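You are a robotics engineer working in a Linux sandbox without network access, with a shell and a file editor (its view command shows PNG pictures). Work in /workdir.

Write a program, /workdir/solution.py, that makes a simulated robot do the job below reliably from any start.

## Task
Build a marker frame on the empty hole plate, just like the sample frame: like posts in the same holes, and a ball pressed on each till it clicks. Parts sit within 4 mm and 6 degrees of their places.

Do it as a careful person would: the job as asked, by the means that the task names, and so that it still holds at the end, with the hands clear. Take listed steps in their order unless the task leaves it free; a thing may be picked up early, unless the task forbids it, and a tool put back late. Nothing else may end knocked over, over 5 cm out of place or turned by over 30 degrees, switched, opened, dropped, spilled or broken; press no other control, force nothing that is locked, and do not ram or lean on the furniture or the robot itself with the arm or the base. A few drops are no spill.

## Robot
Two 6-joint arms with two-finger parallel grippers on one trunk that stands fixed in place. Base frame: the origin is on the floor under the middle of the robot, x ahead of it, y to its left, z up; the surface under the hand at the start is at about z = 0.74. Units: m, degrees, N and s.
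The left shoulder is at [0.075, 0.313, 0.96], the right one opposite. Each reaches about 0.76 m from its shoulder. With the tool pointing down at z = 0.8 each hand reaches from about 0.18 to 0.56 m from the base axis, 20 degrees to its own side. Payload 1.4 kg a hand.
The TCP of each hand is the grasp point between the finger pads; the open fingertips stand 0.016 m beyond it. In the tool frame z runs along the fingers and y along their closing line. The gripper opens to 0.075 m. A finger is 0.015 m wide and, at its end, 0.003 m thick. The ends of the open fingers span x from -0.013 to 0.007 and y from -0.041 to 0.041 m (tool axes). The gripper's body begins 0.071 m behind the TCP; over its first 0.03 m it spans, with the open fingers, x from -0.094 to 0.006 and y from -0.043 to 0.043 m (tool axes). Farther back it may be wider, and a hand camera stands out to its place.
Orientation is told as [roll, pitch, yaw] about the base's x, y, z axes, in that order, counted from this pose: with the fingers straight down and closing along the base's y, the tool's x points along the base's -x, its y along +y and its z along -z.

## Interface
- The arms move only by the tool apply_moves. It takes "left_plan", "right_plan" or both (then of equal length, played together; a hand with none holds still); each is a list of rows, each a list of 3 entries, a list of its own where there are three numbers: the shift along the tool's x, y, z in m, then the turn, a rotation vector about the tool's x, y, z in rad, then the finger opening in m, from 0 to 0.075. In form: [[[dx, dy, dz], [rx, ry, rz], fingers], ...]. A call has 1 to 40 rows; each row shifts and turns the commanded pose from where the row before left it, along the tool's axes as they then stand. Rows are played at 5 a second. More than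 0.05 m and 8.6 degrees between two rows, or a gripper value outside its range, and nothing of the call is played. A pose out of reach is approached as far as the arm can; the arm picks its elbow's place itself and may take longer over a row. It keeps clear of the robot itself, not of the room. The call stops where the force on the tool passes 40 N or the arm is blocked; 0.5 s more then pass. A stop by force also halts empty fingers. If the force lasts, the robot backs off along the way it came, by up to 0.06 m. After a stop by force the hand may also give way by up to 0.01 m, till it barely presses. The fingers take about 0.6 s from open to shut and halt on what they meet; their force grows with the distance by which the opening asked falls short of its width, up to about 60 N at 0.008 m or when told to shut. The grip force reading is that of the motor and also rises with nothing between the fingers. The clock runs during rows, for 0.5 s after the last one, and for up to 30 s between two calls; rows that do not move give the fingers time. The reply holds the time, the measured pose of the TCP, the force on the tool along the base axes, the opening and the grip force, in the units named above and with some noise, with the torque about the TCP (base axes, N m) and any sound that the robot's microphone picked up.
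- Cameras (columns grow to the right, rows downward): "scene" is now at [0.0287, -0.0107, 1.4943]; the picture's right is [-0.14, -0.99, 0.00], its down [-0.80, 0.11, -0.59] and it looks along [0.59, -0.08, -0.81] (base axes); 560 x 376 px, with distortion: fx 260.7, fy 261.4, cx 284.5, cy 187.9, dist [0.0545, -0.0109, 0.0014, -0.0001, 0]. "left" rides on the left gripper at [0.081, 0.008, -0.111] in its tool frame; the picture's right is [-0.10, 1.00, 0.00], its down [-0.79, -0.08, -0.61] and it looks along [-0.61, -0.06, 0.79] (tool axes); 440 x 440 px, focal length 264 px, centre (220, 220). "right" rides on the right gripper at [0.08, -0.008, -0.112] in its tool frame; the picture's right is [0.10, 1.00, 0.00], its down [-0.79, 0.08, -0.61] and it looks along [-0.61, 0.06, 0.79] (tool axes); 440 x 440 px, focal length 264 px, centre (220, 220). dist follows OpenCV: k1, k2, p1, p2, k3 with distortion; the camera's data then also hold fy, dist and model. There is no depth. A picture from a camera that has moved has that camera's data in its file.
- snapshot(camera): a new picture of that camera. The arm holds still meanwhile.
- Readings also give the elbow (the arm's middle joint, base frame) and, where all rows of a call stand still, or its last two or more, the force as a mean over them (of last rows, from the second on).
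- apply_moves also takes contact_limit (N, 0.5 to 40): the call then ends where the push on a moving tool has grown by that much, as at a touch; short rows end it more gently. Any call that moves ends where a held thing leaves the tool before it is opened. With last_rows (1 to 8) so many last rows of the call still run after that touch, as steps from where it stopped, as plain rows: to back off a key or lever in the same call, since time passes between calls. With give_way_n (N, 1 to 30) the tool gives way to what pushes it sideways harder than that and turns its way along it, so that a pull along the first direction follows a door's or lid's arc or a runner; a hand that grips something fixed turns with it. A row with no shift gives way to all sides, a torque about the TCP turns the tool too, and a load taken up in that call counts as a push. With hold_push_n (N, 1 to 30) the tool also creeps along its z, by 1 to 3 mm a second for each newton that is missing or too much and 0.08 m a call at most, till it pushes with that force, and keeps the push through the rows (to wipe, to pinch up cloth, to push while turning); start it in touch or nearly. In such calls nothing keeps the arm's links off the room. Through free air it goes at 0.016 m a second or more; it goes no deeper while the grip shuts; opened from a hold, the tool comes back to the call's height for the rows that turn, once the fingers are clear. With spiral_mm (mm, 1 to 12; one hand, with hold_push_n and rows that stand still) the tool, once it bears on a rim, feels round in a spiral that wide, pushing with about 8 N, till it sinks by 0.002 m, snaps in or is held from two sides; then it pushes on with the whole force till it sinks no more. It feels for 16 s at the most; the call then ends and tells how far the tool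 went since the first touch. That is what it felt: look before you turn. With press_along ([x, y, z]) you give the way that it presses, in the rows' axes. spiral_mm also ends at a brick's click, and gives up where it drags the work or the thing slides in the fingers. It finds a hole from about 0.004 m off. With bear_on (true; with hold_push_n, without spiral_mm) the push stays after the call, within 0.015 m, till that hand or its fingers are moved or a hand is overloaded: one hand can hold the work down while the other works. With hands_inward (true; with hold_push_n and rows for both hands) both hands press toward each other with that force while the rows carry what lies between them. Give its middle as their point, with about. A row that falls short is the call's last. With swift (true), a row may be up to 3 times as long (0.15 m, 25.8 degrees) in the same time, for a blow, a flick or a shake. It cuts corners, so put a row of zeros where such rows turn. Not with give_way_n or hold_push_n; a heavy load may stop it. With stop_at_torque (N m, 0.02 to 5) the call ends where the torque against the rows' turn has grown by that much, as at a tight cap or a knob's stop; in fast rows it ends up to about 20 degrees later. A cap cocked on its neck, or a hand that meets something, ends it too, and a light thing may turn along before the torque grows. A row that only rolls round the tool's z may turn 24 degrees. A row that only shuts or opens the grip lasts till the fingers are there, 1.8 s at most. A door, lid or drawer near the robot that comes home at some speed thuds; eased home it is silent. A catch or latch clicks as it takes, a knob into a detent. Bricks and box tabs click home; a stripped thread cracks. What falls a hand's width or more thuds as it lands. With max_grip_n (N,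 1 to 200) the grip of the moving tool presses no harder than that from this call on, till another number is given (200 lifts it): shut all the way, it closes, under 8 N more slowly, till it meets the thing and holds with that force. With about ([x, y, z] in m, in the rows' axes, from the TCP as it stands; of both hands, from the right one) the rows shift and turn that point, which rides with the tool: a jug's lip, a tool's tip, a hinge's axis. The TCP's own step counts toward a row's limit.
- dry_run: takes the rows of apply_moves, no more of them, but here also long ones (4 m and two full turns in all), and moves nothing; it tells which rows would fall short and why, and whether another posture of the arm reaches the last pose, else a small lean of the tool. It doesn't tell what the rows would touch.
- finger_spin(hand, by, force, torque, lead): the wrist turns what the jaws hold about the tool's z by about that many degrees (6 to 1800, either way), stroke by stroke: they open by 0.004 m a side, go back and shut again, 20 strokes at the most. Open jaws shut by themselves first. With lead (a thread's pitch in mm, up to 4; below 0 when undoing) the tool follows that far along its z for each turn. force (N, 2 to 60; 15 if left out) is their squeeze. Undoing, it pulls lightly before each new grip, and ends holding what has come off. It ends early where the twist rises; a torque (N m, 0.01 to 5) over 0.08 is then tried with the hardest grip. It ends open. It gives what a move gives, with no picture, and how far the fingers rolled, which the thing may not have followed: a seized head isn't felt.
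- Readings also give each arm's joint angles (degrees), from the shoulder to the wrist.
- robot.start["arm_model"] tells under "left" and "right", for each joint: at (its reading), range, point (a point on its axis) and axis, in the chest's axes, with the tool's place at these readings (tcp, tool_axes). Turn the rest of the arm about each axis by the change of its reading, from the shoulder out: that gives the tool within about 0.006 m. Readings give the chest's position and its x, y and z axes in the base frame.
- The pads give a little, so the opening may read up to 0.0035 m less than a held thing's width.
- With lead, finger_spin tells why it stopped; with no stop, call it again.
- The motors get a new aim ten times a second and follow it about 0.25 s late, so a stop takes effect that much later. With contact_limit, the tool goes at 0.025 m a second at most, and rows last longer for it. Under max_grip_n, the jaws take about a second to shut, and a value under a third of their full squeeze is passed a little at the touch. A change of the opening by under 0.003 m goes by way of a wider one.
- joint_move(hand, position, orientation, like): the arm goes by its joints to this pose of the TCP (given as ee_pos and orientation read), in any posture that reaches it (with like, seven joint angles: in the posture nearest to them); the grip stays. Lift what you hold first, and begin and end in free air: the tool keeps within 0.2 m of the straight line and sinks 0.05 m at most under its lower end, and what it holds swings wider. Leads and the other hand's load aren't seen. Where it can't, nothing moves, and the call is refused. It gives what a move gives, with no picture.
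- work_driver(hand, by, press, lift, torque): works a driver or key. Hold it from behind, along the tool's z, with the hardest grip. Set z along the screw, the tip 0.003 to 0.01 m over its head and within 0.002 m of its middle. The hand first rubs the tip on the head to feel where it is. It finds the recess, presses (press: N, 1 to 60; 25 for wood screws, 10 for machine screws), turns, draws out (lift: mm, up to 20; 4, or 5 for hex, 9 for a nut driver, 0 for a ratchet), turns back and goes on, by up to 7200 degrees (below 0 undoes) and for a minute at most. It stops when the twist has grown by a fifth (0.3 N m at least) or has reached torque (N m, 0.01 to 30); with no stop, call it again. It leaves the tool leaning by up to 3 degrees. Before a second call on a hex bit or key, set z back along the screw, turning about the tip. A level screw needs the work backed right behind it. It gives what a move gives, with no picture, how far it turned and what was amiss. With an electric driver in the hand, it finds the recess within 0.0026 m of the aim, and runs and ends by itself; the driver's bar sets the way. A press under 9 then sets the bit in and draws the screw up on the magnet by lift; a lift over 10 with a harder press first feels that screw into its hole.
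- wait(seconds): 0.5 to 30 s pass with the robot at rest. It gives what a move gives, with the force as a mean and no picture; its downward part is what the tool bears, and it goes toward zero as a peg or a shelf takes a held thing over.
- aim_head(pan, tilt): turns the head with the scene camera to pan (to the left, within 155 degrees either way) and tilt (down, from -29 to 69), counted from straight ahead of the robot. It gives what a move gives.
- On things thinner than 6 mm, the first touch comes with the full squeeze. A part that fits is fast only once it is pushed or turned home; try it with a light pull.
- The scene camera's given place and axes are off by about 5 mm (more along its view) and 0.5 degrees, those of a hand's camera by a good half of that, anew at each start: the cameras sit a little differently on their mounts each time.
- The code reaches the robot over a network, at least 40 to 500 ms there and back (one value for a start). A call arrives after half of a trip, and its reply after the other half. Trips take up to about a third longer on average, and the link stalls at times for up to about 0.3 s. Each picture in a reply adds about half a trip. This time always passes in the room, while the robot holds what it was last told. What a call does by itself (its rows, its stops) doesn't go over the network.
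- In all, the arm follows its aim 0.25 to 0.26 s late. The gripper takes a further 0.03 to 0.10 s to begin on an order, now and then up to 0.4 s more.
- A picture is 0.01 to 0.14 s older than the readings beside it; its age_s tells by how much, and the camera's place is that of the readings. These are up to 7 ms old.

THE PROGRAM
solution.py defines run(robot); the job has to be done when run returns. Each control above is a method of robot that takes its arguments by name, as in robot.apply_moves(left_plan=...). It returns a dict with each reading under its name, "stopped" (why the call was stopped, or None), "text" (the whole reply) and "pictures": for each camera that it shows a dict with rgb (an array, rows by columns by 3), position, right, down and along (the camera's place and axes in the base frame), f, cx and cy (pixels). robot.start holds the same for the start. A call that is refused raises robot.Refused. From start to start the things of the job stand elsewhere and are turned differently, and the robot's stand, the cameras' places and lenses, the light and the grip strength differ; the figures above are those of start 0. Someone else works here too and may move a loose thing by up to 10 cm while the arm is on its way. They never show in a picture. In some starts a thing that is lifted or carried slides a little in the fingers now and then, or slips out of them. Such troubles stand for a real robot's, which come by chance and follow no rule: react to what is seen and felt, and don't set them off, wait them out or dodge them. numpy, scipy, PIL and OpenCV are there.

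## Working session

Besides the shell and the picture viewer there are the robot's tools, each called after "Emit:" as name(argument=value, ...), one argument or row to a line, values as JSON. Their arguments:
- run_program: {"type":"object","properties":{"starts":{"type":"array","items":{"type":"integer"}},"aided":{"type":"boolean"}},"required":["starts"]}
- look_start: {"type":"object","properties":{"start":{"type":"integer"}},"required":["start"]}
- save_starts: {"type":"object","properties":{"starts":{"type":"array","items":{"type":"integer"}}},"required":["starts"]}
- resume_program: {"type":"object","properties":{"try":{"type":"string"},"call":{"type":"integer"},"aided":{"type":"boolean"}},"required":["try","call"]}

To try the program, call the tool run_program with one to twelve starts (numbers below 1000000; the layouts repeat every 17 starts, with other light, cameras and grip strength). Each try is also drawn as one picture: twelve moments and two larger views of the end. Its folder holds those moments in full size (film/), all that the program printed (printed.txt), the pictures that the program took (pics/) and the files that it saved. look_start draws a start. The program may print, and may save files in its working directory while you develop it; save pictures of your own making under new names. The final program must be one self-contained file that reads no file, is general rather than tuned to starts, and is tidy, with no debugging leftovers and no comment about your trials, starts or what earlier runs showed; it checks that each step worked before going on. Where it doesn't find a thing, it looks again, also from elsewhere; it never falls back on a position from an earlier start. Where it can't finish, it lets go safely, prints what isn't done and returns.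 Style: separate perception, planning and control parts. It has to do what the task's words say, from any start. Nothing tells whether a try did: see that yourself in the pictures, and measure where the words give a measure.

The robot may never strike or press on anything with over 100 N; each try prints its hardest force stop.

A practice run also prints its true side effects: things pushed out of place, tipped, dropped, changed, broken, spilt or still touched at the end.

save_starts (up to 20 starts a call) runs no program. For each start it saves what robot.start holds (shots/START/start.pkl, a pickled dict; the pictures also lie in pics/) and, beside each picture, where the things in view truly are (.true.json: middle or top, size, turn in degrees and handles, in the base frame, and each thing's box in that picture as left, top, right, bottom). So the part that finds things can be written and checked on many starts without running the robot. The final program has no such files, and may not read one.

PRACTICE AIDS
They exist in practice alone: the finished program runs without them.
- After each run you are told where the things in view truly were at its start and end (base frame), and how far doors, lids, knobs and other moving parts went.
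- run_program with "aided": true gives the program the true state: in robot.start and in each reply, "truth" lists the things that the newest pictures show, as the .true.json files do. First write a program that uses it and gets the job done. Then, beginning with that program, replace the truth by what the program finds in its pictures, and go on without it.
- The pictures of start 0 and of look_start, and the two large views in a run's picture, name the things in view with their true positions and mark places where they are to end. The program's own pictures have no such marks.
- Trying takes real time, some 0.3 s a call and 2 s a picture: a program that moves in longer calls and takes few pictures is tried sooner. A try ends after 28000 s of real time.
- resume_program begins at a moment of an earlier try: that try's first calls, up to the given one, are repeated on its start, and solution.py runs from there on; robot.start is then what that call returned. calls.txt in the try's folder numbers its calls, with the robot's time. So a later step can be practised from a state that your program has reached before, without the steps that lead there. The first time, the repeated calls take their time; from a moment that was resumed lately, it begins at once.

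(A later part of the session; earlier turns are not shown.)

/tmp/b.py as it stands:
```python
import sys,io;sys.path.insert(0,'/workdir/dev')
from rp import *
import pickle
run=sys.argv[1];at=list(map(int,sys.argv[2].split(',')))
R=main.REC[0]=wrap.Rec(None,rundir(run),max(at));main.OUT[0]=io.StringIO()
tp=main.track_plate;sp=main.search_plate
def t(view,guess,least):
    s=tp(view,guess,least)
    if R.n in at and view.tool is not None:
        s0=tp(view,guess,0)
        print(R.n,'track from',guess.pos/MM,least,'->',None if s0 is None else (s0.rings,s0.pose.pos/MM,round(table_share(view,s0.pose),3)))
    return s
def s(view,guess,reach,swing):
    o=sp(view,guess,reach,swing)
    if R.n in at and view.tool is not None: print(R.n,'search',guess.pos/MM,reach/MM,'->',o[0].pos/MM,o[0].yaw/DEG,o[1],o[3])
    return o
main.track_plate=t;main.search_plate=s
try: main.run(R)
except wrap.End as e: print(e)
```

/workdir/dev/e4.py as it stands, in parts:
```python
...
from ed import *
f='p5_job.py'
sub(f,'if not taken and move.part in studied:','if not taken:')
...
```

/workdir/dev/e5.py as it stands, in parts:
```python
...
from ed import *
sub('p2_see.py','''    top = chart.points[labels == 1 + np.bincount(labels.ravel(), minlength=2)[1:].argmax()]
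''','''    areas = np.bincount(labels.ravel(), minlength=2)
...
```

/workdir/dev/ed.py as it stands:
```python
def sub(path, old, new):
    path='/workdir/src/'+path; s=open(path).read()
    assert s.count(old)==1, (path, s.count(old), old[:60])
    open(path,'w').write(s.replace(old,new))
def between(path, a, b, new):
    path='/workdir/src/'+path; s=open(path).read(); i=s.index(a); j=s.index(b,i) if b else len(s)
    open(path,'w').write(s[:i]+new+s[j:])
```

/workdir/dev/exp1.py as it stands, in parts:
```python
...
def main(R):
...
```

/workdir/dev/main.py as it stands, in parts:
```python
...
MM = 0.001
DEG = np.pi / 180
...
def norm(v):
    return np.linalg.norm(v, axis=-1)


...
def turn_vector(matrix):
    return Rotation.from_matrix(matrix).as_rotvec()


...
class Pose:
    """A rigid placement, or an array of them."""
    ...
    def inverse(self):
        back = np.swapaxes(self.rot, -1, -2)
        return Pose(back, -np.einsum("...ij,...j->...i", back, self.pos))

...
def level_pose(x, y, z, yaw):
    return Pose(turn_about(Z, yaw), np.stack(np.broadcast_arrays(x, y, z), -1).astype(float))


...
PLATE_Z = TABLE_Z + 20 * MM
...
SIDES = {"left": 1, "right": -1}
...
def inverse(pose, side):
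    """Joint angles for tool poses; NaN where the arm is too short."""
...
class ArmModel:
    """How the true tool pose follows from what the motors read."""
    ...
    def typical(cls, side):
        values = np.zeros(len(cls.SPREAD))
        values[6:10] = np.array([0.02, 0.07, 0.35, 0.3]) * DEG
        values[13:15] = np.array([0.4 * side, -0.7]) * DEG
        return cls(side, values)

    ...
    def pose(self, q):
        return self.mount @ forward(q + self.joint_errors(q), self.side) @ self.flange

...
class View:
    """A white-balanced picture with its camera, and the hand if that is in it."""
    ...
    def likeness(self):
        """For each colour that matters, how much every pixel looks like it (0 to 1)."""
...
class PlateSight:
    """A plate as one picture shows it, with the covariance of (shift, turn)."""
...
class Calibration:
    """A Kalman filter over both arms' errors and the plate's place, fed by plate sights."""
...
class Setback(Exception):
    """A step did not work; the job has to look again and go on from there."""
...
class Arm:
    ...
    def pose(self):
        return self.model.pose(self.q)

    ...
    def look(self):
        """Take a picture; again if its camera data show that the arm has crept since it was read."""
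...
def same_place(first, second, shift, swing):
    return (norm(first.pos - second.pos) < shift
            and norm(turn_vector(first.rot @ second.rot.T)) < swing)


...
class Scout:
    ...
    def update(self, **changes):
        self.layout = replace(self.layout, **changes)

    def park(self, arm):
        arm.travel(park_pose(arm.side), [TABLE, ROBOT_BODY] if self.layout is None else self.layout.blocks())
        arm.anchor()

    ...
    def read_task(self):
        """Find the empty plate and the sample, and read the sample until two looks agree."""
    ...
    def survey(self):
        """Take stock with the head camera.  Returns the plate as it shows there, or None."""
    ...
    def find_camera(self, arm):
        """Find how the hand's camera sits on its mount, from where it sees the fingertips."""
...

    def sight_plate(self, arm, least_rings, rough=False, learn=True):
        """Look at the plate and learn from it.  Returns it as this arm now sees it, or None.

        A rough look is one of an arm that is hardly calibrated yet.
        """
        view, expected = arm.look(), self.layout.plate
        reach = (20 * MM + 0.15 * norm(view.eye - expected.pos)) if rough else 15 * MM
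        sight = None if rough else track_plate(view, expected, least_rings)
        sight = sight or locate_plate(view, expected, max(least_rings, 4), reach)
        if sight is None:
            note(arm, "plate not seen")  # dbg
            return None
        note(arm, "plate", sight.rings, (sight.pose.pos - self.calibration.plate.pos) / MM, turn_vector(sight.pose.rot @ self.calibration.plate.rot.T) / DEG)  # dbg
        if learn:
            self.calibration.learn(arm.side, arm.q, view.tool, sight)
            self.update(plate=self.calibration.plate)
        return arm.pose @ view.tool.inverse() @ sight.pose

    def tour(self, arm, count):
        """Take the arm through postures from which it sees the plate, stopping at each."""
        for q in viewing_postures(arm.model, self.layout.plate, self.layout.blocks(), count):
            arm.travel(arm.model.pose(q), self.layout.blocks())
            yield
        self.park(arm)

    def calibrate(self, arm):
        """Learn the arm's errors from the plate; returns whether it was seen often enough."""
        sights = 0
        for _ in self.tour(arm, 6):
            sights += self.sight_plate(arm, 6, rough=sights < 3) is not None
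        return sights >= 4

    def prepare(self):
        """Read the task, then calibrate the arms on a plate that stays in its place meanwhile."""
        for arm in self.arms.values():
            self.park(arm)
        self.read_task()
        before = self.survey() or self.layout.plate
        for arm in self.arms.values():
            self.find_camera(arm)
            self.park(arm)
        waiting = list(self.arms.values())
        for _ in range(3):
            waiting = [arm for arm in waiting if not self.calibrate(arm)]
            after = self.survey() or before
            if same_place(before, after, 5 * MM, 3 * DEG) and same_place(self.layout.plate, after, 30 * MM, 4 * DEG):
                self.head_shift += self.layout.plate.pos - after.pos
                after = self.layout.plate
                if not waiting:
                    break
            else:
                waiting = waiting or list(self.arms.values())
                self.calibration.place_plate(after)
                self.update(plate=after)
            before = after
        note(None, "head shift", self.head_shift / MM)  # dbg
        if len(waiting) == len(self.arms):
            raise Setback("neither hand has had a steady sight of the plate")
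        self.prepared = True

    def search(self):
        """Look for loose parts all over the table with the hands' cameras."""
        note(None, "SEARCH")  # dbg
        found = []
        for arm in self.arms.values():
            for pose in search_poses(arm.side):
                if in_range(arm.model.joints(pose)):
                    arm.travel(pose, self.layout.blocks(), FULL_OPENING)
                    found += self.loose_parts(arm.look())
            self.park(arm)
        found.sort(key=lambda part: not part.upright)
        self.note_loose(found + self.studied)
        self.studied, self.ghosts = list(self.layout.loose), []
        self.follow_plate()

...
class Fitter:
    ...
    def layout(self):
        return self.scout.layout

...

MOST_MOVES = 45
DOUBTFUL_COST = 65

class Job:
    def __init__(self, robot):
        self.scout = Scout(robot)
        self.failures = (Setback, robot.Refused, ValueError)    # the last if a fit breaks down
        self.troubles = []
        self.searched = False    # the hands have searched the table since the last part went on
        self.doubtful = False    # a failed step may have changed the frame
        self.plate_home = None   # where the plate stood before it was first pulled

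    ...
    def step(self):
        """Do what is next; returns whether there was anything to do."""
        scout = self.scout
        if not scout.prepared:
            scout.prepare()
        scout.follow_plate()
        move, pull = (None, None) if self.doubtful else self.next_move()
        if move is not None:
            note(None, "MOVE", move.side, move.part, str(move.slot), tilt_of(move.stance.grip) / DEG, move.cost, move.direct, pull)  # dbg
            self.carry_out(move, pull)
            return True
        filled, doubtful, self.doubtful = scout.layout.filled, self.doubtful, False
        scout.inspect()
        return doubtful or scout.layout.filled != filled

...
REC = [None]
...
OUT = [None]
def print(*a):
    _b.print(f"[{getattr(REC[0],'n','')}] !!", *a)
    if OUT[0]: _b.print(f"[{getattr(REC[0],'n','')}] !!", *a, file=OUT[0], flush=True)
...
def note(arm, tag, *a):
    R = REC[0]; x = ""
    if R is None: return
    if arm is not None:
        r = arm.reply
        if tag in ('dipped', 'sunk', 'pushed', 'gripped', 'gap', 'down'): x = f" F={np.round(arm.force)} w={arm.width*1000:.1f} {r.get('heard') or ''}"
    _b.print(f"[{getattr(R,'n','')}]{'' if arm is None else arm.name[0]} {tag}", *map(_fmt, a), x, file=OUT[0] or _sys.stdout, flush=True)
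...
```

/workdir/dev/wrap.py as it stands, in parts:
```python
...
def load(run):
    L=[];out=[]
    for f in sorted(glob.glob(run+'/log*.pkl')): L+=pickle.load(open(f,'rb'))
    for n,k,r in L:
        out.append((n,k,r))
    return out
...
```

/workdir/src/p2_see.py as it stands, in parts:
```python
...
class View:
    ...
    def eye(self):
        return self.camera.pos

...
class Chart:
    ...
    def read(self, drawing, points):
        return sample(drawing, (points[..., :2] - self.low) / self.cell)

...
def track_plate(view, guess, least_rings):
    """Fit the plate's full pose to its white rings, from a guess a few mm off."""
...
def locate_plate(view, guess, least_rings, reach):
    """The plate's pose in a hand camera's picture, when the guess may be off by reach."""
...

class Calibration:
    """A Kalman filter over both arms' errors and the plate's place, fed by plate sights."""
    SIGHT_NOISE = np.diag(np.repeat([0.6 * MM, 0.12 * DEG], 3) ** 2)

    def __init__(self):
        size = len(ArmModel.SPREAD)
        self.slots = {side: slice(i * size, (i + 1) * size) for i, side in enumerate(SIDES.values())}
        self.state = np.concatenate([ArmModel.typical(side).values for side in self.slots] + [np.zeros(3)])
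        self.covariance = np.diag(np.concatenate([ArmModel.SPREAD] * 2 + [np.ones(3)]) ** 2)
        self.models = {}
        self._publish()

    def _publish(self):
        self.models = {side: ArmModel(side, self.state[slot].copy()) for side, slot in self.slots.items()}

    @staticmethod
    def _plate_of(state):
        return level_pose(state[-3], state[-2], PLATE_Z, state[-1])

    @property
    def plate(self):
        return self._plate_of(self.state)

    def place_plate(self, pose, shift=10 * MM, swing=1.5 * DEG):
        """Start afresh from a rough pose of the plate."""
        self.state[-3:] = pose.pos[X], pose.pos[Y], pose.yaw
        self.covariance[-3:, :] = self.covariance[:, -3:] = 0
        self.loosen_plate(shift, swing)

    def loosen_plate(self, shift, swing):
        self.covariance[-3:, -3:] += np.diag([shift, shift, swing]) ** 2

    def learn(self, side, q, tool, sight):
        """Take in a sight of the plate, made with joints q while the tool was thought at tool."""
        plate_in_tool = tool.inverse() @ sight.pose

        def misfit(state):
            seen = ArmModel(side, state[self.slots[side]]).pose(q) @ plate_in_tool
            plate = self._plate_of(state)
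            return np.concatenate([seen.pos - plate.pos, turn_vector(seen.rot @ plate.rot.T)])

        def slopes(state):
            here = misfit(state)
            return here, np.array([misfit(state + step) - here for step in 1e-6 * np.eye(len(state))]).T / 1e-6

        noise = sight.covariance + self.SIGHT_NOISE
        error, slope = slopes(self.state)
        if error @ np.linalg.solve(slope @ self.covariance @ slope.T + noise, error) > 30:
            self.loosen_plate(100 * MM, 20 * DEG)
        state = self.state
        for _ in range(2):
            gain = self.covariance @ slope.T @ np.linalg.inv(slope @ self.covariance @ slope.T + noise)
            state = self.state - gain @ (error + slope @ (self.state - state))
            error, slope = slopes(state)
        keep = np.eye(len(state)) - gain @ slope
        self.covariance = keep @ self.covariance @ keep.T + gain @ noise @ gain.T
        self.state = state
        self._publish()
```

```bash
cd /workdir; python3 - <<'E'
import sys;sys.path.insert(0,'dev')
from ed import *
between('p2_see.py','class Calibration:',None,'''class Calibration:
    """A Kalman filter over both arms' errors and the plate's place, fed by plate sights."""
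    SIGHT_NOISE = np.diag(np.repeat([0.6 * MM, 0.12 * DEG], 3) ** 2)

    def __init__(self):
        size = len(ArmModel.SPREAD)
        self.slots = {side: slice(i * size, (i + 1) * size) for i, side in enumerate(SIDES.values())}
        self.reset()

    def reset(self):
        """Forget all that was learnt."""
        self.believe(np.concatenate([ArmModel.typical(side).values for side in self.slots] + [np.zeros(3)]),
                     np.diag(np.concatenate([ArmModel.SPREAD] * 2 + [np.ones(3)]) ** 2))

    def believe(self, state, covariance):
        self.state, self.covariance = state.copy(), covariance.copy()
        self.models = {side: ArmModel(side, state[slot].copy()) for side, slot in self.slots.items()}

    @staticmethod
    def _plate_of(state):
        return level_pose(state[-3], state[-2], PLATE_Z, state[-1])

    @property
    def plate(self):
        return self._plate_of(self.state)

    def place_plate(self, pose, shift=10 * MM, swing=1.5 * DEG):
        """Start afresh from a rough pose of the plate."""
        self.state[-3:] = pose.pos[X], pose.pos[Y], pose.yaw
        self.covariance[-3:, :] = self.covariance[:, -3:] = 0
        self.covariance[-3:, -3:] = np.diag([shift, shift, swing]) ** 2

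    def learn(self, side, q, tool, sight, movable):
        """Take in a sight of the plate, made with joints q while the tool was thought at tool.

        A sight that does not suit what is known means that the plate has moved, if it is
        movable; else it is left out.  Returns whether it was taken in.
        """
        plate_in_tool = tool.inverse() @ sight.pose

        def misfit(state):
            seen = ArmModel(side, state[self.slots[side]]).pose(q) @ plate_in_tool
            plate = self._plate_of(state)
            return np.concatenate([seen.pos - plate.pos, turn_vector(seen.rot @ plate.rot.T)])

        def slopes(state):
            here = misfit(state)
            return here, np.array([misfit(state + step) - here for step in 1e-6 * np.eye(len(state))]).T / 1e-6

        noise = sight.covariance + self.SIGHT_NOISE
        error, slope = slopes(self.state)
        note(None, "chi", error @ np.linalg.solve(slope @ self.covariance @ slope.T + noise, error))  # dbg
        if error @ np.linalg.solve(slope @ self.covariance @ slope.T + noise, error) > 30:
            if not movable:
                return False
            self.place_plate(self.plate, 100 * MM, 20 * DEG)
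        state = self.state
        for _ in range(2):
            gain = self.covariance @ slope.T @ np.linalg.inv(slope @ self.covariance @ slope.T + noise)
            state = self.state - gain @ (error + slope @ (self.state - state))
            error, slope = slopes(state)
        keep = np.eye(len(state)) - gain @ slope
        self.believe(state, keep @ self.covariance @ keep.T + gain @ noise @ gain.T)
        return True


''')
between('p5_job.py','    def sight_plate(self, arm','    def tour(self','''    def spot_plate(self, arm, least_rings, rough=False):
        """Look for the plate with a hand's camera.  A rough look is one of an arm that is hardly calibrated."""
        view, expected = arm.look(), self.layout.plate
        reach = (20 * MM + 0.15 * norm(view.eye - expected.pos)) if rough else 15 * MM
        sight = None if rough else track_plate(view, expected, least_rings)
        sight = sight or locate_plate(view, expected, max(least_rings, 4), reach)
        note(arm, "plate not seen") if sight is None else note(arm, "plate", sight.rings, (sight.pose.pos - self.calibration.plate.pos) / MM, turn_vector(sight.pose.rot @ self.calibration.plate.rot.T) / DEG)  # dbg
        return sight

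    def sight_plate(self, arm, least_rings, learn=True):
        """Look at the plate and learn from it.  Returns it as this arm now sees it, or None."""
        sight = self.spot_plate(arm, least_rings)
        if sight is None:
            return None
        tool = arm.pose
        if learn:
            self.calibration.learn(arm.side, arm.q, tool, sight, movable=True)
            self.update(plate=self.calibration.plate)
        return arm.pose @ tool.inverse() @ sight.pose

''')
between('p5_job.py','    def calibrate(self, arm):','    def search(self):','''    def calibrate(self, arm):
        """Learn the arm's errors from the plate; returns whether enough sights agreed.

        While they are few, one that disagrees casts doubt on them all.
        """
        calibration, sights = self.calibration, 0
        before = calibration.state.copy(), calibration.covariance.copy()
        for _ in self.tour(arm, 6):
            sight = self.spot_plate(arm, 6, rough=sights < 3)
            if sight is None:
                continue
            if calibration.learn(arm.side, arm.q, arm.pose, sight, movable=False):
                sights += 1
            elif sights < 3:
                note(arm, "DISAGREES")  # dbg
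                calibration.believe(*before)
                sights = 0
            self.update(plate=calibration.plate)
        return sights >= 4

    def calibrate_all(self):
        """Calibrate the arms and the head from scratch, on a plate that stays in its place meanwhile."""
        self.head_shift, self.studied, self.ghosts = np.zeros(3), [], []
        after = self.survey() or self.layout.plate
        for _ in range(3):
            before, ready = after, []
            self.calibration.reset()
            self.calibration.place_plate(before)
            self.update(plate=before)
            for arm in [*self.arms.values()] * 2:
                if arm not in ready and same_place(before, after, 5 * MM, 3 * DEG):
                    ready += [arm] * self.calibrate(arm)
                    after = self.survey() or before
            if (ready and same_place(before, after, 5 * MM, 3 * DEG)
                    and same_place(self.layout.plate, after, 30 * MM, 4 * DEG)):
                self.head_shift = self.layout.plate.pos - after.pos
                note(None, "head shift", self.head_shift / MM)  # dbg
                return
        raise Setback("the hands have had no steady sight of the plate")

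    def prepare(self):
        """Read the task, unless it is begun already, and calibrate."""
        for arm in self.arms.values():
            self.park(arm)
        if self.layout is None or not self.layout.filled:
            self.read_task()
            self.survey()
        for arm in self.arms.values():
            self.find_camera(arm)
            self.park(arm)
        self.calibrate_all()
        self.prepared = True

''')
sub('p5_job.py','''MOST_MOVES = 45
''','''MOST_MOVES = 60
MOST_TROUBLES = 6    # in a row, before the arms are calibrated anew
''')
sub('p5_job.py','''        self.troubles = []
''','''        self.troubles = []
        self.forgiven = 0        # how many of the troubles came before the last part went on
''')
sub('p5_job.py','''            self.searched = False
            if pull''','''            self.searched, self.forgiven = False, len(self.troubles)
            if pull''')
sub('p5_job.py','''        if not scout.prepared:
''','''        if len(self.troubles) >= self.forgiven + MOST_TROUBLES:
            self.troubles, self.forgiven = [], 0
            scout.prepared = self.searched = False
        if not scout.prepared:
''')
E
grep -n "loosen_plate\|_publish" src/*.py; bash dev/build.sh; cat > dev/t_chi.py <<'E'
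import sys,io,glob,pickle;sys.path.insert(0,'/workdir/dev')
import os;os.environ['OMP_NUM_THREADS']='1';os.environ['OPENBLAS_NUM_THREADS']='1'
import main,wrap,numpy as np,re
from main import *
from builtins import print
from multiprocessing import Pool
def one(run):
    """feed the tours' pictures to the present code"""
    L=pickle.load(open(run+'/log00.pkl','rb'))
    end=int(re.search(r'\[(\d+)\] head shift',open(run+'/notes.txt').read())[1])
    calls=[(int(m[1]),m[2]) for m in re.finditer(r'\[(\d+)\]([lr]) plate',open(run+'/notes.txt').read()) if int(m[1])<end]
    R=main.REC[0]=wrap.Rec(None);return
E
python3 /tmp/b.py 038_start599 40,42 | tail -3
```

```text
replay diverged at 25: apply_moves vs snapshot
```

```bash
cd /workdir; cat > dev/t_chi.py <<'E'
import os;os.environ['OMP_NUM_THREADS']='1';os.environ['OPENBLAS_NUM_THREADS']='1'
import sys,io,glob,pickle,importlib.util;sys.path.insert(0,'/workdir/dev')
import main as N,wrap,numpy as np,re,cv2
cv2.setNumThreads(1)
from multiprocessing import Pool
def one(run):
    spec=importlib.util.spec_from_file_location('m',run+'/main_used.py');M=importlib.util.module_from_spec(spec);sys.modules['m']=M;spec.loader.exec_module(M)
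    M.OUT[0]=io.StringIO();M.print=lambda *a:None
    ld=wrap.load;wrap.load=lambda r:pickle.load(open(r+'/log00.pkl','rb'))
    R=M.REC[0]=wrap.Rec(None,run);rows=[];chis=[]
    lp=M.locate_plate
    def loc(view,guess,least,reach):
        o=lp(view,guess,least,reach)
        view.likeness['plate']=N.View.likeness.func(view)['plate']
        n=N.locate_plate(view,N.Pose(guess.rot,guess.pos),least,reach)
        rows.append((R.n,o and o.rings,n and n.rings,None if not(o and n) else float(N.norm(o.pose.pos-n.pose.pos)*1000)))
        return o
    M.locate_plate=loc
    learn=M.Calibration.learn
    def ln(self,side,q,tool,sight):
        c=N.Calibration();c.believe(self.state,self.covariance);old=N.note;N.note=lambda a,t,x:chis.append((R.n,side,x))
        c.learn(side,q,N.Pose(tool.rot,tool.pos),N.PlateSight(N.Pose(sight.pose.rot,sight.pose.pos),sight.covariance,sight.rings),False);N.note=old
        learn(self,side,q,tool,sight)
    M.Calibration.learn=ln
    try:M.Job(R).scout.prepare()
    except (wrap.End,M.Setback) as e: pass
    return run.split('/')[-1],rows,chis
if __name__=='__main__':
    runs=[r for p in('027','028','030','038') for r in sorted(glob.glob(f'/workdir/runs/{p}_*')) if '030_start115' not in r]
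    out=Pool(2).map(one,runs,1);C=[]
    for run,rows,chis in out:
        for r in rows:
            if not r[1] or not r[2] or r[3]>2 or r[2]<r[1]: print(run,r)
        for side in(1,-1):
            c=[x for n,s,x in chis if s==side][:6];C.append(c+[np.nan]*(6-len(c)))
            if c and max(c)>22: print(run,side,np.round(c))
    print(np.nanpercentile(C,[50,90,99],axis=0).round(1))
E
time timeout 570 python3 dev/t_chi.py
```

```text
027_start70 (28, 12, 11, 0.0018186906029882689)
027_start72 (38, None, 11, None)
028_start102 (38, 8, 12, 50.00623677798616)
028_start102 -1 [  35. 1070.    2.    1.    1.    3.]
028_start106 (46, None, None, None)
030_start116 (28, 9, None, None)
030_start123 (38, None, None, None)
038_start599 (40, 8, 11, 49.97541311808487)
038_start599 -1 [  64. 1196.    2.    1.    2.    5.]
038_start600 (28, 11, 10, 0.008971729765203329)
[[   2.1    2.1    2.     1.6    1.6    1.4]
 [   7.6    5.5    7.5    5.5    5.6    3.8]
 [  36.9 1078.7   17.    13.    11.     6.3]]
real	3m22.771s
user	6m30.454s
sys	0m4.231s
```

Emit:
run_program(
  starts=[599,616,633,650,612,614,601,603,606,607,611,626],
  aided=true,
)

```text
start 599: the program ran to its end; ended at 1062 s after 613 calls; force stops 0; side effects: none; picture: runs/039_start599/film.png
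truly, at the start (base frame, m): hole plate middle [0.658, 0.059, 0.75], turned 95.0 degrees; short post middle [0.578, 0.273, 0.765], turned 83.0 degrees; short post middle [0.539, 0.285, 0.765], turned 159.0 degrees; medium post middle [0.425, 0.261, 0.779], turned -77.0 degrees; medium post middle [0.464, 0.314, 0.779], turned -77.0 degrees; long post middle [0.483, 0.232, 0.788], turned -77.0 degrees; long post middle [0.474, 0.273, 0.788], turned -77.0 degrees; marker ball middle [0.459, -0.132, 0.768], turned 74.0 degrees; marker ball middle [0.583, -0.235, 0.756], turned -31.0 degrees; marker ball middle [0.465, -0.004, 0.756], turned 177.0 degrees; marker ball middle [0.686, -0.18, 0.756], turned 92.0 degrees; marker ball middle [0.482, -0.224, 0.756], turned -28.0 degrees; marker ball middle [0.512, -0.267, 0.756], turned 97.0 degrees; post holder middle [0.449, 0.267, 0.75], turned -77.0 degrees
truly, at the end (base frame, m): hole plate middle [0.637, 0.053, 0.75], turned 90.0 degrees; short post middle [0.682, 0.132, 0.77], turned 60.0 degrees; short post middle [0.683, -0.018, 0.77], turned -147.0 degrees; medium post middle [0.633, 0.032, 0.779], turned -94.0 degrees; medium post middle [0.582, 0.131, 0.779], turned -39.0 degrees; long post middle [0.583, 0.081, 0.788], turned -93.0 degrees; long post middle [0.583, -0.018, 0.788], turned -78.0 degrees; marker ball middle [0.683, -0.018, 0.802], turned 97.0 degrees; marker ball middle [0.583, 0.081, 0.838], turned 4.0 degrees; marker ball middle [0.582, 0.131, 0.82], turned -177.0 degrees; marker ball middle [0.633, 0.031, 0.82], turned -165.0 degrees; marker ball middle [0.682, 0.132, 0.802], turned 2.0 degrees; marker ball middle [0.583, -0.019, 0.838], turned 121.0 degrees; post holder middle [0.449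, 0.267, 0.75], turned -78.0 degrees; ball holder middle [0.503, -0.122, 0.748], turned -85.0 degrees
[429] !! the right arm was stopped: stopped in row 10 (right hand): the held thing left the tool; the commanded pose is now the measured one
[556] !! the ball is not where it was
[613] !! The frame is complete.

start 616: the program ran to its end; ended at 831 s after 495 calls; force stops 0; side effects: none; picture: runs/039_start616/film.png
truly, at the start (base frame, m): hole plate middle [0.658, 0.059, 0.75], turned 95.0 degrees; short post middle [0.578, 0.273, 0.765], turned 83.0 degrees; short post middle [0.539, 0.285, 0.765], turned 159.0 degrees; medium post middle [0.425, 0.261, 0.779], turned -77.0 degrees; medium post middle [0.464, 0.314, 0.779], turned -77.0 degrees; long post middle [0.483, 0.232, 0.788], turned -77.0 degrees; long post middle [0.474, 0.273, 0.788], turned -77.0 degrees; marker ball middle [0.459, -0.132, 0.768], turned 74.0 degrees; marker ball middle [0.583, -0.235, 0.756], turned -31.0 degrees; marker ball middle [0.465, -0.004, 0.756], turned 177.0 degrees; marker ball middle [0.686, -0.18, 0.756], turned 92.0 degrees; marker ball middle [0.482, -0.224, 0.756], turned -28.0 degrees; marker ball middle [0.512, -0.267, 0.756], turned 97.0 degrees; post holder middle [0.449, 0.267, 0.75], turned -77.0 degrees
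truly, at the end (base frame, m): hole plate middle [0.637, 0.053, 0.75], turned 90.0 degrees; short post middle [0.683, 0.132, 0.77], turned 60.0 degrees; short post middle [0.684, -0.018, 0.77], turned -155.0 degrees; medium post middle [0.633, 0.032, 0.779], turned -95.0 degrees; medium post middle [0.583, 0.131, 0.779], turned -41.0 degrees; long post middle [0.583, 0.082, 0.788], turned -90.0 degrees; long post middle [0.584, -0.019, 0.788], turned -77.0 degrees; marker ball middle [0.684, -0.018, 0.802], turned 95.0 degrees; marker ball middle [0.583, 0.082, 0.838], turned 1.0 degrees; marker ball middle [0.583, 0.131, 0.82], turned -176.0 degrees; marker ball middle [0.633, 0.032, 0.82], turned 104.0 degrees; marker ball middle [0.683, 0.132, 0.802], turned 8.0 degrees; marker ball middle [0.584, -0.019, 0.838], turned 121.0 degrees; post holder middle [0.449, 0.267, 0.75], turned -77.0 degrees; ball holder middle [0.503, -0.122, 0.748], turned -85.0 degrees
[269] !! the ball is not where it was
[495] !! The frame is complete.

start 633: the program ran to its end; ended at 968 s after 533 calls; force stops 0; side effects: none; picture: runs/039_start633/film.png
truly, at the start (base frame, m): hole plate middle [0.658, 0.059, 0.75], turned 95.0 degrees; short post middle [0.578, 0.273, 0.765], turned 83.0 degrees; short post middle [0.539, 0.285, 0.765], turned 159.0 degrees; medium post middle [0.425, 0.261, 0.779], turned -77.0 degrees; medium post middle [0.464, 0.314, 0.779], turned -77.0 degrees; long post middle [0.483, 0.232, 0.788], turned -77.0 degrees; long post middle [0.474, 0.273, 0.788], turned -77.0 degrees; marker ball middle [0.459, -0.132, 0.768], turned 74.0 degrees; marker ball middle [0.583, -0.235, 0.756], turned -31.0 degrees; marker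 ball middle [0.465, -0.004, 0.756], turned 177.0 degrees; marker ball middle [0.686, -0.18, 0.756], turned 92.0 degrees; marker ball middle [0.482, -0.224, 0.756], turned -28.0 degrees; marker ball middle [0.512, -0.267, 0.756], turned 97.0 degrees; post holder middle [0.449, 0.267, 0.75], turned -77.0 degrees
truly, at the end (base frame, m): hole plate middle [0.639, 0.054, 0.75], turned 91.0 degrees; short post middle [0.685, -0.016, 0.77], turned -11.0 degrees; short post middle [0.684, 0.134, 0.77], turned 148.0 degrees; medium post middle [0.635, 0.033, 0.779], turned -96.0 degrees; medium post middle [0.584, 0.133, 0.779], turned -136.0 degrees; long post middle [0.585, -0.017, 0.788], turned -100.0 degrees; long post middle [0.585, 0.083, 0.788], turned -61.0 degrees; marker ball middle [0.685, -0.016, 0.802], turned 98.0 degrees; marker ball middle [0.585, 0.083, 0.838], turned 3.0 degrees; marker ball middle [0.584, 0.133, 0.82], turned -176.0 degrees; marker ball middle [0.635, 0.033, 0.82], turned 104.0 degrees; marker ball middle [0.684, 0.134, 0.802], turned 7.0 degrees; marker ball middle [0.585, -0.017, 0.838], turned 91.0 degrees; post holder middle [0.449, 0.267, 0.75], turned -77.0 degrees; ball holder middle [0.503, -0.122, 0.748], turned -85.0 degrees
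[533] !! The frame is complete.

start 650: the program ran to its end; ended at 1224 s after 746 calls; force stops 0; side effects: none; picture: runs/039_start650/film.png
truly, at the start (base frame, m): hole plate middle [0.658, 0.059, 0.75], turned 95.0 degrees; short post middle [0.577, 0.273, 0.765], turned 83.0 degrees; short post middle [0.539, 0.286, 0.765], turned 159.0 degrees; medium post middle [0.425, 0.262, 0.779], turned -77.0 degrees; medium post middle [0.464, 0.314, 0.779], turned -77.0 degrees; long post middle [0.483, 0.232, 0.788], turned -77.0 degrees; long post middle [0.474, 0.273, 0.788], turned -77.0 degrees; marker ball middle [0.459, -0.132, 0.768], turned 74.0 degrees; marker ball middle [0.583, -0.235, 0.756], turned -31.0 degrees; marker ball middle [0.465, -0.004, 0.756], turned 177.0 degrees; marker ball middle [0.686, -0.18, 0.756], turned 92.0 degrees; marker ball middle [0.482, -0.224, 0.756], turned -28.0 degrees; marker ball middle [0.512, -0.267, 0.756], turned 97.0 degrees; post holder middle [0.449, 0.267, 0.75], turned -77.0 degrees
truly, at the end (base frame, m): hole plate middle [0.637, 0.053, 0.75], turned 91.0 degrees; short post middle [0.694, -0.025, 0.767], turned 137.0 degrees; short post middle [0.682, 0.133, 0.77], turned 173.0 degrees; medium post middle [0.634, 0.032, 0.779], turned -93.0 degrees; medium post middle [0.581, 0.131, 0.779], turned -41.0 degrees; long post middle [0.583, 0.081, 0.788], turned -89.0 degrees; long post middle [0.585, -0.019, 0.788], turned -78.0 degrees; marker ball middle [0.634, 0.032, 0.82], turned 90.0 degrees; marker ball middle [0.583, 0.081, 0.838], turned 10.0 degrees; marker ball middle [0.582, 0.131, 0.82], turned -177.0 degrees; marker ball middle [0.686, -0.18, 0.756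], turned 92.0 degrees; marker ball middle [0.682, 0.133, 0.802], turned 1.0 degrees; marker ball middle [0.585, -0.019, 0.838], turned 133.0 degrees; post holder middle [0.449, 0.267, 0.75], turned -77.0 degrees; ball holder middle [0.503, -0.121, 0.748], turned -85.0 degrees
[219] !! the short post has slipped
[336] !! the right arm does not reach
[338] !! the right arm finds no way
[343] !! the right arm finds no way
[343] !! the right arm finds no way
[356] !! the right arm finds no way
[367] !! the ball has moved
[746] !! Not done: short post at A1, ball at A1.

start 612: the program ran to its end; ended at 931 s after 455 calls; force stops 0; side effects: none; picture: runs/039_start612/film.png
truly, at the start (base frame, m): hole plate middle [0.501, 0.048, 0.75], turned -36.0 degrees; short post middle [0.348, 0.238, 0.765], turned -143.0 degrees; short post middle [0.47, 0.349, 0.765], turned -22.0 degrees; medium post middle [0.473, 0.251, 0.779], turned -87.0 degrees; medium post middle [0.521, 0.295, 0.779], turned -87.0 degrees; long post middle [0.525, 0.211, 0.788], turned -87.0 degrees; long post middle [0.523, 0.253, 0.788], turned -87.0 degrees; marker ball middle [0.408, -0.104, 0.756], turned 20.0 degrees; marker ball middle [0.518, -0.107, 0.756], turned -175.0 degrees; marker ball middle [0.636, -0.2, 0.756], turned 129.0 degrees; marker ball middle [0.409, -0.27, 0.756], turned -151.0 degrees; marker ball middle [0.532, -0.297, 0.756], turned -126.0 degrees; marker ball middle [0.431, -0.174, 0.756], turned -30.0 degrees; post holder middle [0.498, 0.252, 0.75], turned -87.0 degrees; ball holder middle [0.525, -0.19, 0.748], turned -90.0 degrees
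truly, at the end (base frame, m): hole plate middle [0.501, 0.048, 0.75], turned -36.0 degrees; short post middle [0.417, 0.052, 0.77], turned -167.0 degrees; short post middle [0.538, -0.036, 0.77], turned -64.0 degrees; medium post middle [0.596, 0.045, 0.779], turned -105.0 degrees; medium post middle [0.487, 0.064, 0.779], turned -116.0 degrees; long post middle [0.475, 0.133, 0.788], turned -58.0 degrees; long post middle [0.556, 0.074, 0.788], turned -58.0 degrees; marker ball middle [0.556, 0.074, 0.838], turned 45.0 degrees; marker ball middle [0.538, -0.036, 0.802], turned 137.0 degrees; marker ball middle [0.475, 0.133, 0.838], turned 165.0 degrees; marker ball middle [0.487, 0.064, 0.82], turned -116.0 degrees; marker ball middle [0.417, 0.052, 0.802], turned -83.0 degrees; marker ball middle [0.597, 0.045, 0.82], turned 5.0 degrees; post holder middle [0.498, 0.252, 0.75], turned -87.0 degrees; ball holder middle [0.525, -0.19, 0.748], turned -90.0 degrees
[455] !! The frame is complete.

start 614: the program ran to its end; ended at 899 s after 436 calls; force stops 0; side effects: none; picture: runs/039_start614/film.png
truly, at the start (base frame, m): hole plate middle [0.395, 0.0, 0.75], turned 173.0 degrees; short post middle [0.57, 0.095, 0.765], turned -63.0 degrees; short post middle [0.389, 0.15, 0.765], turned -135.0 degrees; medium post middle [0.404, 0.254, 0.779], turned -65.0 degrees; medium post middle [0.432, 0.313, 0.779], turned -65.0 degrees; long post middle [0.467, 0.237, 0.788], turned -65.0 degrees; long post middle [0.449, 0.275, 0.788], turned -65.0 degrees; marker ball middle [0.618, -0.139, 0.756], turned -52.0 degrees; marker ball middle [0.446, -0.214, 0.756], turned 100.0 degrees; marker ball middle [0.509, -0.316, 0.756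], turned 146.0 degrees; marker ball middle [0.49, 0.125, 0.756], turned -116.0 degrees; marker ball middle [0.627, 0.025, 0.756], turned 179.0 degrees; marker ball middle [0.574, -0.276, 0.756], turned 61.0 degrees; post holder middle [0.427, 0.264, 0.75], turned -65.0 degrees; ball holder middle [0.525, -0.19, 0.748], turned -90.0 degrees
truly, at the end (base frame, m): hole plate middle [0.395, 0.0, 0.75], turned 173.0 degrees; short post middle [0.323, 0.055, 0.77], turned -100.0 degrees; short post middle [0.471, 0.036, 0.77], turned -140.0 degrees; medium post middle [0.415, -0.007, 0.779], turned -101.0 degrees; medium post middle [0.309, -0.044, 0.779], turned -160.0 degrees; long post middle [0.359, -0.05, 0.788], turned -84.0 degrees; long post middle [0.458, -0.063, 0.788], turned -102.0 degrees; marker ball middle [0.459, -0.063, 0.838], turned -40.0 degrees; marker ball middle [0.415, -0.007, 0.82], turned 124.0 degrees; marker ball middle [0.359, -0.05, 0.838], turned -178.0 degrees; marker ball middle [0.309, -0.044, 0.82], turned -141.0 degrees; marker ball middle [0.471, 0.036, 0.802], turned 160.0 degrees; marker ball middle [0.323, 0.055, 0.802], turned 138.0 degrees; post holder middle [0.426, 0.264, 0.75], turned -65.0 degrees; ball holder middle [0.525, -0.19, 0.748], turned -90.0 degrees
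[278] !! the ball is not where it was
[436] !! The frame is complete.

start 601: the program ran to its end; ended at 947 s after 441 calls; force stops 0; side effects: none; picture: runs/039_start601/film.png
truly, at the start (base frame, m): hole plate middle [0.555, 0.048, 0.75], turned -95.0 degrees; short post middle [0.62, 0.238, 0.765], turned 6.0 degrees; short post middle [0.408, 0.008, 0.765], turned 49.0 degrees; medium post middle [0.508, 0.342, 0.779], turned -74.0 degrees; marker ball middle [0.43, 0.166, 0.756], turned 20.0 degrees; marker ball middle [0.487, -0.288, 0.756], turned 118.0 degrees; marker ball middle [0.555, -0.268, 0.756], turned 105.0 degrees; marker ball middle [0.401, 0.066, 0.756], turned -26.0 degrees; marker ball middle [0.538, -0.133, 0.768], turned 93.0 degrees; marker ball middle [0.622, -0.127, 0.756], turned -178.0 degrees; post holder middle [0.496, 0.294, 0.75], turned -74.0 degrees; ball holder middle [0.525, -0.19, 0.748], turned -90.0 degrees
truly, at the end (base frame, m): hole plate middle [0.555, 0.048, 0.75], turned -95.0 degrees; short post middle [0.502, -0.027, 0.77], turned -24.0 degrees; short post middle [0.515, 0.123, 0.77], turned 67.0 degrees; medium post middle [0.561, 0.068, 0.779], turned -97.0 degrees; medium post middle [0.602, -0.036, 0.779], turned -86.0 degrees; long post middle [0.615, 0.113, 0.788], turned -91.0 degrees; long post middle [0.606, 0.014, 0.788], turned -74.0 degrees; marker ball middle [0.561, 0.068, 0.82], turned 16.0 degrees; marker ball middle [0.602, -0.036, 0.82], turned 154.0 degrees; marker ball middle [0.503, -0.027, 0.802], turned 57.0 degrees; marker ball middle [0.515, 0.123, 0.802], turned -13.0 degrees; marker ball middle [0.606, 0.014, 0.838], turned 93.0 degrees;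 marker ball middle [0.615, 0.114, 0.838], turned -105.0 degrees; post holder middle [0.496, 0.294, 0.75], turned -74.0 degrees; ball holder middle [0.525, -0.19, 0.748], turned -90.0 degrees
[247] !! the fingers missed the ball
[441] !! The frame is complete.

start 603: the program ran to its end; ended at 937 s after 469 calls; force stops 0; side effects: none; picture: runs/039_start603/film.png
truly, at the start (base frame, m): hole plate middle [0.546, -0.042, 0.75], turned -91.0 degrees; short post middle [0.44, 0.317, 0.765], turned -148.0 degrees; short post middle [0.402, 0.329, 0.765], turned 112.0 degrees; medium post middle [0.474, 0.198, 0.779], turned -122.0 degrees; medium post middle [0.539, 0.207, 0.779], turned -122.0 degrees; long post middle [0.494, 0.135, 0.788], turned -122.0 degrees; long post middle [0.517, 0.171, 0.788], turned -122.0 degrees; marker ball middle [0.419, -0.054, 0.756], turned -118.0 degrees; marker ball middle [0.435, -0.255, 0.756], turned -164.0 degrees; marker ball middle [0.626, -0.274, 0.756], turned 155.0 degrees; marker ball middle [0.564, -0.375, 0.756], turned -124.0 degrees; marker ball middle [0.447, -0.19, 0.756], turned -54.0 degrees; marker ball middle [0.521, -0.249, 0.768], turned -68.0 degrees; ball holder middle [0.535, -0.263, 0.748], turned -92.0 degrees; post holder middle [0.495, 0.184, 0.75], turned -122.0 degrees
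truly, at the end (base frame, m): hole plate middle [0.546, -0.042, 0.75], turned -91.0 degrees; short post middle [0.501, 0.03, 0.77], turned 176.0 degrees; short post middle [0.498, -0.12, 0.77], turned 63.0 degrees; medium post middle [0.598, -0.122, 0.779], turned -152.0 degrees; medium post middle [0.55, -0.021, 0.779], turned -140.0 degrees; long post middle [0.599, -0.072, 0.788], turned -140.0 degrees; long post middle [0.601, 0.028, 0.788], turned -175.0 degrees; marker ball middle [0.501, 0.03, 0.802], turned -111.0 degrees; marker ball middle [0.498, -0.12, 0.802], turned -152.0 degrees; marker ball middle [0.55, -0.021, 0.82], turned 179.0 degrees; marker ball middle [0.599, -0.122, 0.82], turned -88.0 degrees; marker ball middle [0.601, 0.028, 0.838], turned -29.0 degrees; marker ball middle [0.599, -0.072, 0.838], turned -111.0 degrees; ball holder middle [0.535, -0.263, 0.748], turned -92.0 degrees; post holder middle [0.494, 0.183, 0.75], turned -122.0 degrees
[361] !! the right arm was stopped: stopped in row 9 (right hand): the held thing left the tool; the commanded pose is now the measured one
[469] !! The frame is complete.

start 606: the program ran to its end; ended at 790 s after 444 calls; force stops 0; side effects: none; picture: runs/039_start606/film.png
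truly, at the start (base frame, m): hole plate middle [0.555, 0.087, 0.75], turned -83.0 degrees; short post middle [0.386, 0.403, 0.765], turned 104.0 degrees; short post middle [0.416, -0.012, 0.765], turned 74.0 degrees; medium post middle [0.387, 0.29, 0.779], turned -65.0 degrees; medium post middle [0.414, 0.349, 0.779], turned -65.0 degrees; long post middle [0.45, 0.273, 0.788], turned -65.0 degrees; long post middle [0.432, 0.311, 0.788], turned -65.0 degrees; marker ball middle [0.601, -0.063, 0.756], turned 12.0 degrees; marker ball middle [0.412, 0.187, 0.756], turned -174.0 degrees; marker ball middle [0.523, -0.055, 0.756], turned -64.0 degrees; marker ball middle [0.443, -0.125, 0.756], turned -105.0 degrees; marker ball middle [0.634, -0.116, 0.756], turned -9.0 degrees; marker ball middle [0.413, -0.179, 0.756], turned -128.0 degrees; post holder middle [0.409, 0.3, 0.75], turned -65.0 degrees; ball holder middle [0.525, -0.14, 0.748], turned -90.0 degrees
truly, at the end (base frame, m): hole plate middle [0.555, 0.087, 0.75], turned -83.0 degrees; short post middle [0.5, 0.152, 0.77], turned 67.0 degrees; short post middle [0.519, 0.003, 0.77], turned 68.0 degrees; medium post middle [0.556, 0.108, 0.779], turned -84.0 degrees; medium post middle [0.619, 0.016, 0.779], turned -70.0 degrees; long post middle [0.599, 0.164, 0.788], turned -77.0 degrees; long post middle [0.612, 0.065, 0.788], turned -71.0 degrees; marker ball middle [0.599, 0.165, 0.838], turned 171.0 degrees; marker ball middle [0.5, 0.152, 0.802], turned -174.0 degrees; marker ball middle [0.519, 0.003, 0.802], turned -104.0 degrees; marker ball middle [0.556, 0.108, 0.82], turned -76.0 degrees; marker ball middle [0.619, 0.016, 0.82], turned -4.0 degrees; marker ball middle [0.612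, 0.065, 0.838], turned -121.0 degrees; post holder middle [0.409, 0.3, 0.75], turned -65.0 degrees; ball holder middle [0.525, -0.14, 0.748], turned -90.0 degrees
[337] !! the ball has moved
[444] !! The frame is complete.

start 607: the program ran to its end; ended at 812 s after 452 calls; force stops 0; side effects: none; picture: runs/039_start607/film.png
truly, at the start (base frame, m): hole plate middle [0.54, 0.004, 0.75], turned -89.0 degrees; short post middle [0.678, 0.21, 0.765], turned 113.0 degrees; short post middle [0.646, -0.076, 0.765], turned -165.0 degrees; medium post middle [0.39, 0.235, 0.779], turned -120.0 degrees; medium post middle [0.455, 0.247, 0.779], turned -120.0 degrees; long post middle [0.413, 0.174, 0.788], turned -120.0 degrees; long post middle [0.434, 0.21, 0.788], turned -120.0 degrees; marker ball middle [0.453, -0.37, 0.756], turned -66.0 degrees; marker ball middle [0.406, -0.133, 0.756], turned -73.0 degrees; marker ball middle [0.647, -0.268, 0.756], turned -126.0 degrees; marker ball middle [0.485, -0.168, 0.756], turned -70.0 degrees; marker ball middle [0.507, -0.355, 0.756], turned -165.0 degrees; marker ball middle [0.424, -0.227, 0.756], turned -118.0 degrees; post holder middle [0.412, 0.223, 0.75], turned -120.0 degrees; ball holder middle [0.509, -0.241, 0.748], turned -87.0 degrees
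truly, at the end (base frame, m): hole plate middle [0.54, 0.004, 0.75], turned -89.0 degrees; short post middle [0.495, -0.075, 0.77], turned 78.0 degrees; short post middle [0.494, 0.075, 0.77], turned 177.0 degrees; medium post middle [0.544, 0.025, 0.779], turned -137.0 degrees; medium post middle [0.595, -0.074, 0.779], turned -87.0 degrees; long post middle [0.595, -0.024, 0.788], turned -156.0 degrees; long post middle [0.593, 0.076, 0.788], turned -131.0 degrees; marker ball middle [0.595, -0.074, 0.82], turned -25.0 degrees; marker ball middle [0.593, 0.076, 0.838], turned -44.0 degrees; marker ball middle [0.595, -0.024, 0.838], turned -104.0 degrees; marker ball middle [0.495, -0.075, 0.802], turned 39.0 degrees; marker ball middle [0.544, 0.025, 0.82], turned -124.0 degrees; marker ball middle [0.494, 0.075, 0.802], turned -89.0 degrees; post holder middle [0.412, 0.222, 0.75], turned -120.0 degrees; ball holder middle [0.509, -0.241, 0.748], turned -87.0 degrees
[290] !! the ball has moved
[452] !! The frame is complete.

start 611: the program ran to its end; ended at 850 s after 431 calls; force stops 0; side effects: none; picture: runs/039_start611/film.png
truly, at the start (base frame, m): hole plate middle [0.534, 0.016, 0.75], turned -90.0 degrees; short post middle [0.662, 0.21, 0.765], turned 54.0 degrees; short post middle [0.421, 0.077, 0.765], turned 17.0 degrees; medium post middle [0.488, 0.234, 0.779], turned -91.0 degrees; medium post middle [0.538, 0.275, 0.779], turned -91.0 degrees; long post middle [0.537, 0.191, 0.788], turned -91.0 degrees; long post middle [0.538, 0.233, 0.788], turned -91.0 degrees; marker ball middle [0.432, -0.217, 0.756], turned 124.0 degrees; marker ball middle [0.617, -0.163, 0.756], turned -156.0 degrees; marker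 ball middle [0.467, -0.358, 0.756], turned -176.0 degrees; marker ball middle [0.452, -0.285, 0.756], turned 22.0 degrees; ball holder middle [0.525, -0.24, 0.748], turned -90.0 degrees; post holder middle [0.513, 0.234, 0.75], turned -91.0 degrees
truly, at the end (base frame, m): hole plate middle [0.534, 0.016, 0.75], turned -90.0 degrees; short post middle [0.488, -0.063, 0.77], turned 17.0 degrees; short post middle [0.488, 0.087, 0.77], turned 22.0 degrees; medium post middle [0.538, 0.037, 0.779], turned -114.0 degrees; medium post middle [0.589, -0.063, 0.779], turned -91.0 degrees; long post middle [0.588, 0.087, 0.788], turned -96.0 degrees; long post middle [0.588, -0.013, 0.788], turned -86.0 degrees; marker ball middle [0.588, 0.087, 0.838], turned 160.0 degrees; marker ball middle [0.488, 0.087, 0.802], turned -126.0 degrees; marker ball middle [0.538, 0.037, 0.82], turned -124.0 degrees; marker ball middle [0.488, -0.063, 0.802], turned -135.0 degrees; marker ball middle [0.588, -0.013, 0.838], turned -159.0 degrees; marker ball middle [0.589, -0.063, 0.82], turned 47.0 degrees; post holder middle [0.512, 0.234, 0.75], turned -91.0 degrees; ball holder middle [0.525, -0.24, 0.748], turned -90.0 degrees
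[431] !! The frame is complete.

start 626: the program ran to its end; ended at 800 s after 469 calls; force stops 0; side effects: none; picture: runs/039_start626/film.png
truly, at the start (base frame, m): hole plate middle [0.553, -0.088, 0.75], turned -89.0 degrees; short post middle [0.748, 0.136, 0.765], turned 39.0 degrees; short post middle [0.376, 0.035, 0.765], turned 125.0 degrees; medium post middle [0.513, 0.169, 0.779], turned -74.0 degrees; medium post middle [0.55, 0.223, 0.779], turned -74.0 degrees; long post middle [0.573, 0.142, 0.788], turned -74.0 degrees; long post middle [0.561, 0.183, 0.788], turned -74.0 degrees; marker ball middle [0.403, -0.073, 0.756], turned -21.0 degrees; marker ball middle [0.422, -0.374, 0.756], turned -91.0 degrees; marker ball middle [0.644, -0.28, 0.756], turned 44.0 degrees; marker ball middle [0.418, -0.2, 0.756], turned 81.0 degrees; marker ball middle [0.528, -0.238, 0.756], turned -170.0 degrees; ball holder middle [0.572, -0.31, 0.748], turned -104.0 degrees; post holder middle [0.537, 0.176, 0.75], turned -74.0 degrees
truly, at the end (base frame, m): hole plate middle [0.553, -0.088, 0.75], turned -89.0 degrees; short post middle [0.509, -0.168, 0.77], turned 8.0 degrees; short post middle [0.506, -0.018, 0.77], turned 107.0 degrees; medium post middle [0.609, -0.166, 0.779], turned -109.0 degrees; medium post middle [0.557, -0.067, 0.779], turned -92.0 degrees; long post middle [0.608, -0.116, 0.788], turned -103.0 degrees; long post middle [0.606, -0.016, 0.788], turned -92.0 degrees; marker ball middle [0.61, -0.166, 0.82], turned -45.0 degrees; marker ball middle [0.609, -0.116, 0.838], turned -29.0 degrees; marker ball middle [0.557, -0.067, 0.82], turned -74.0 degrees; marker ball middle [0.606, -0.016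, 0.838], turned 79.0 degrees; marker ball middle [0.506, -0.018, 0.802], turned 100.0 degrees; marker ball middle [0.509, -0.168, 0.802], turned -133.0 degrees; ball holder middle [0.572, -0.31, 0.748], turned -104.0 degrees; post holder middle [0.534, 0.175, 0.75], turned -75.0 degrees
[469] !! The frame is complete.
```

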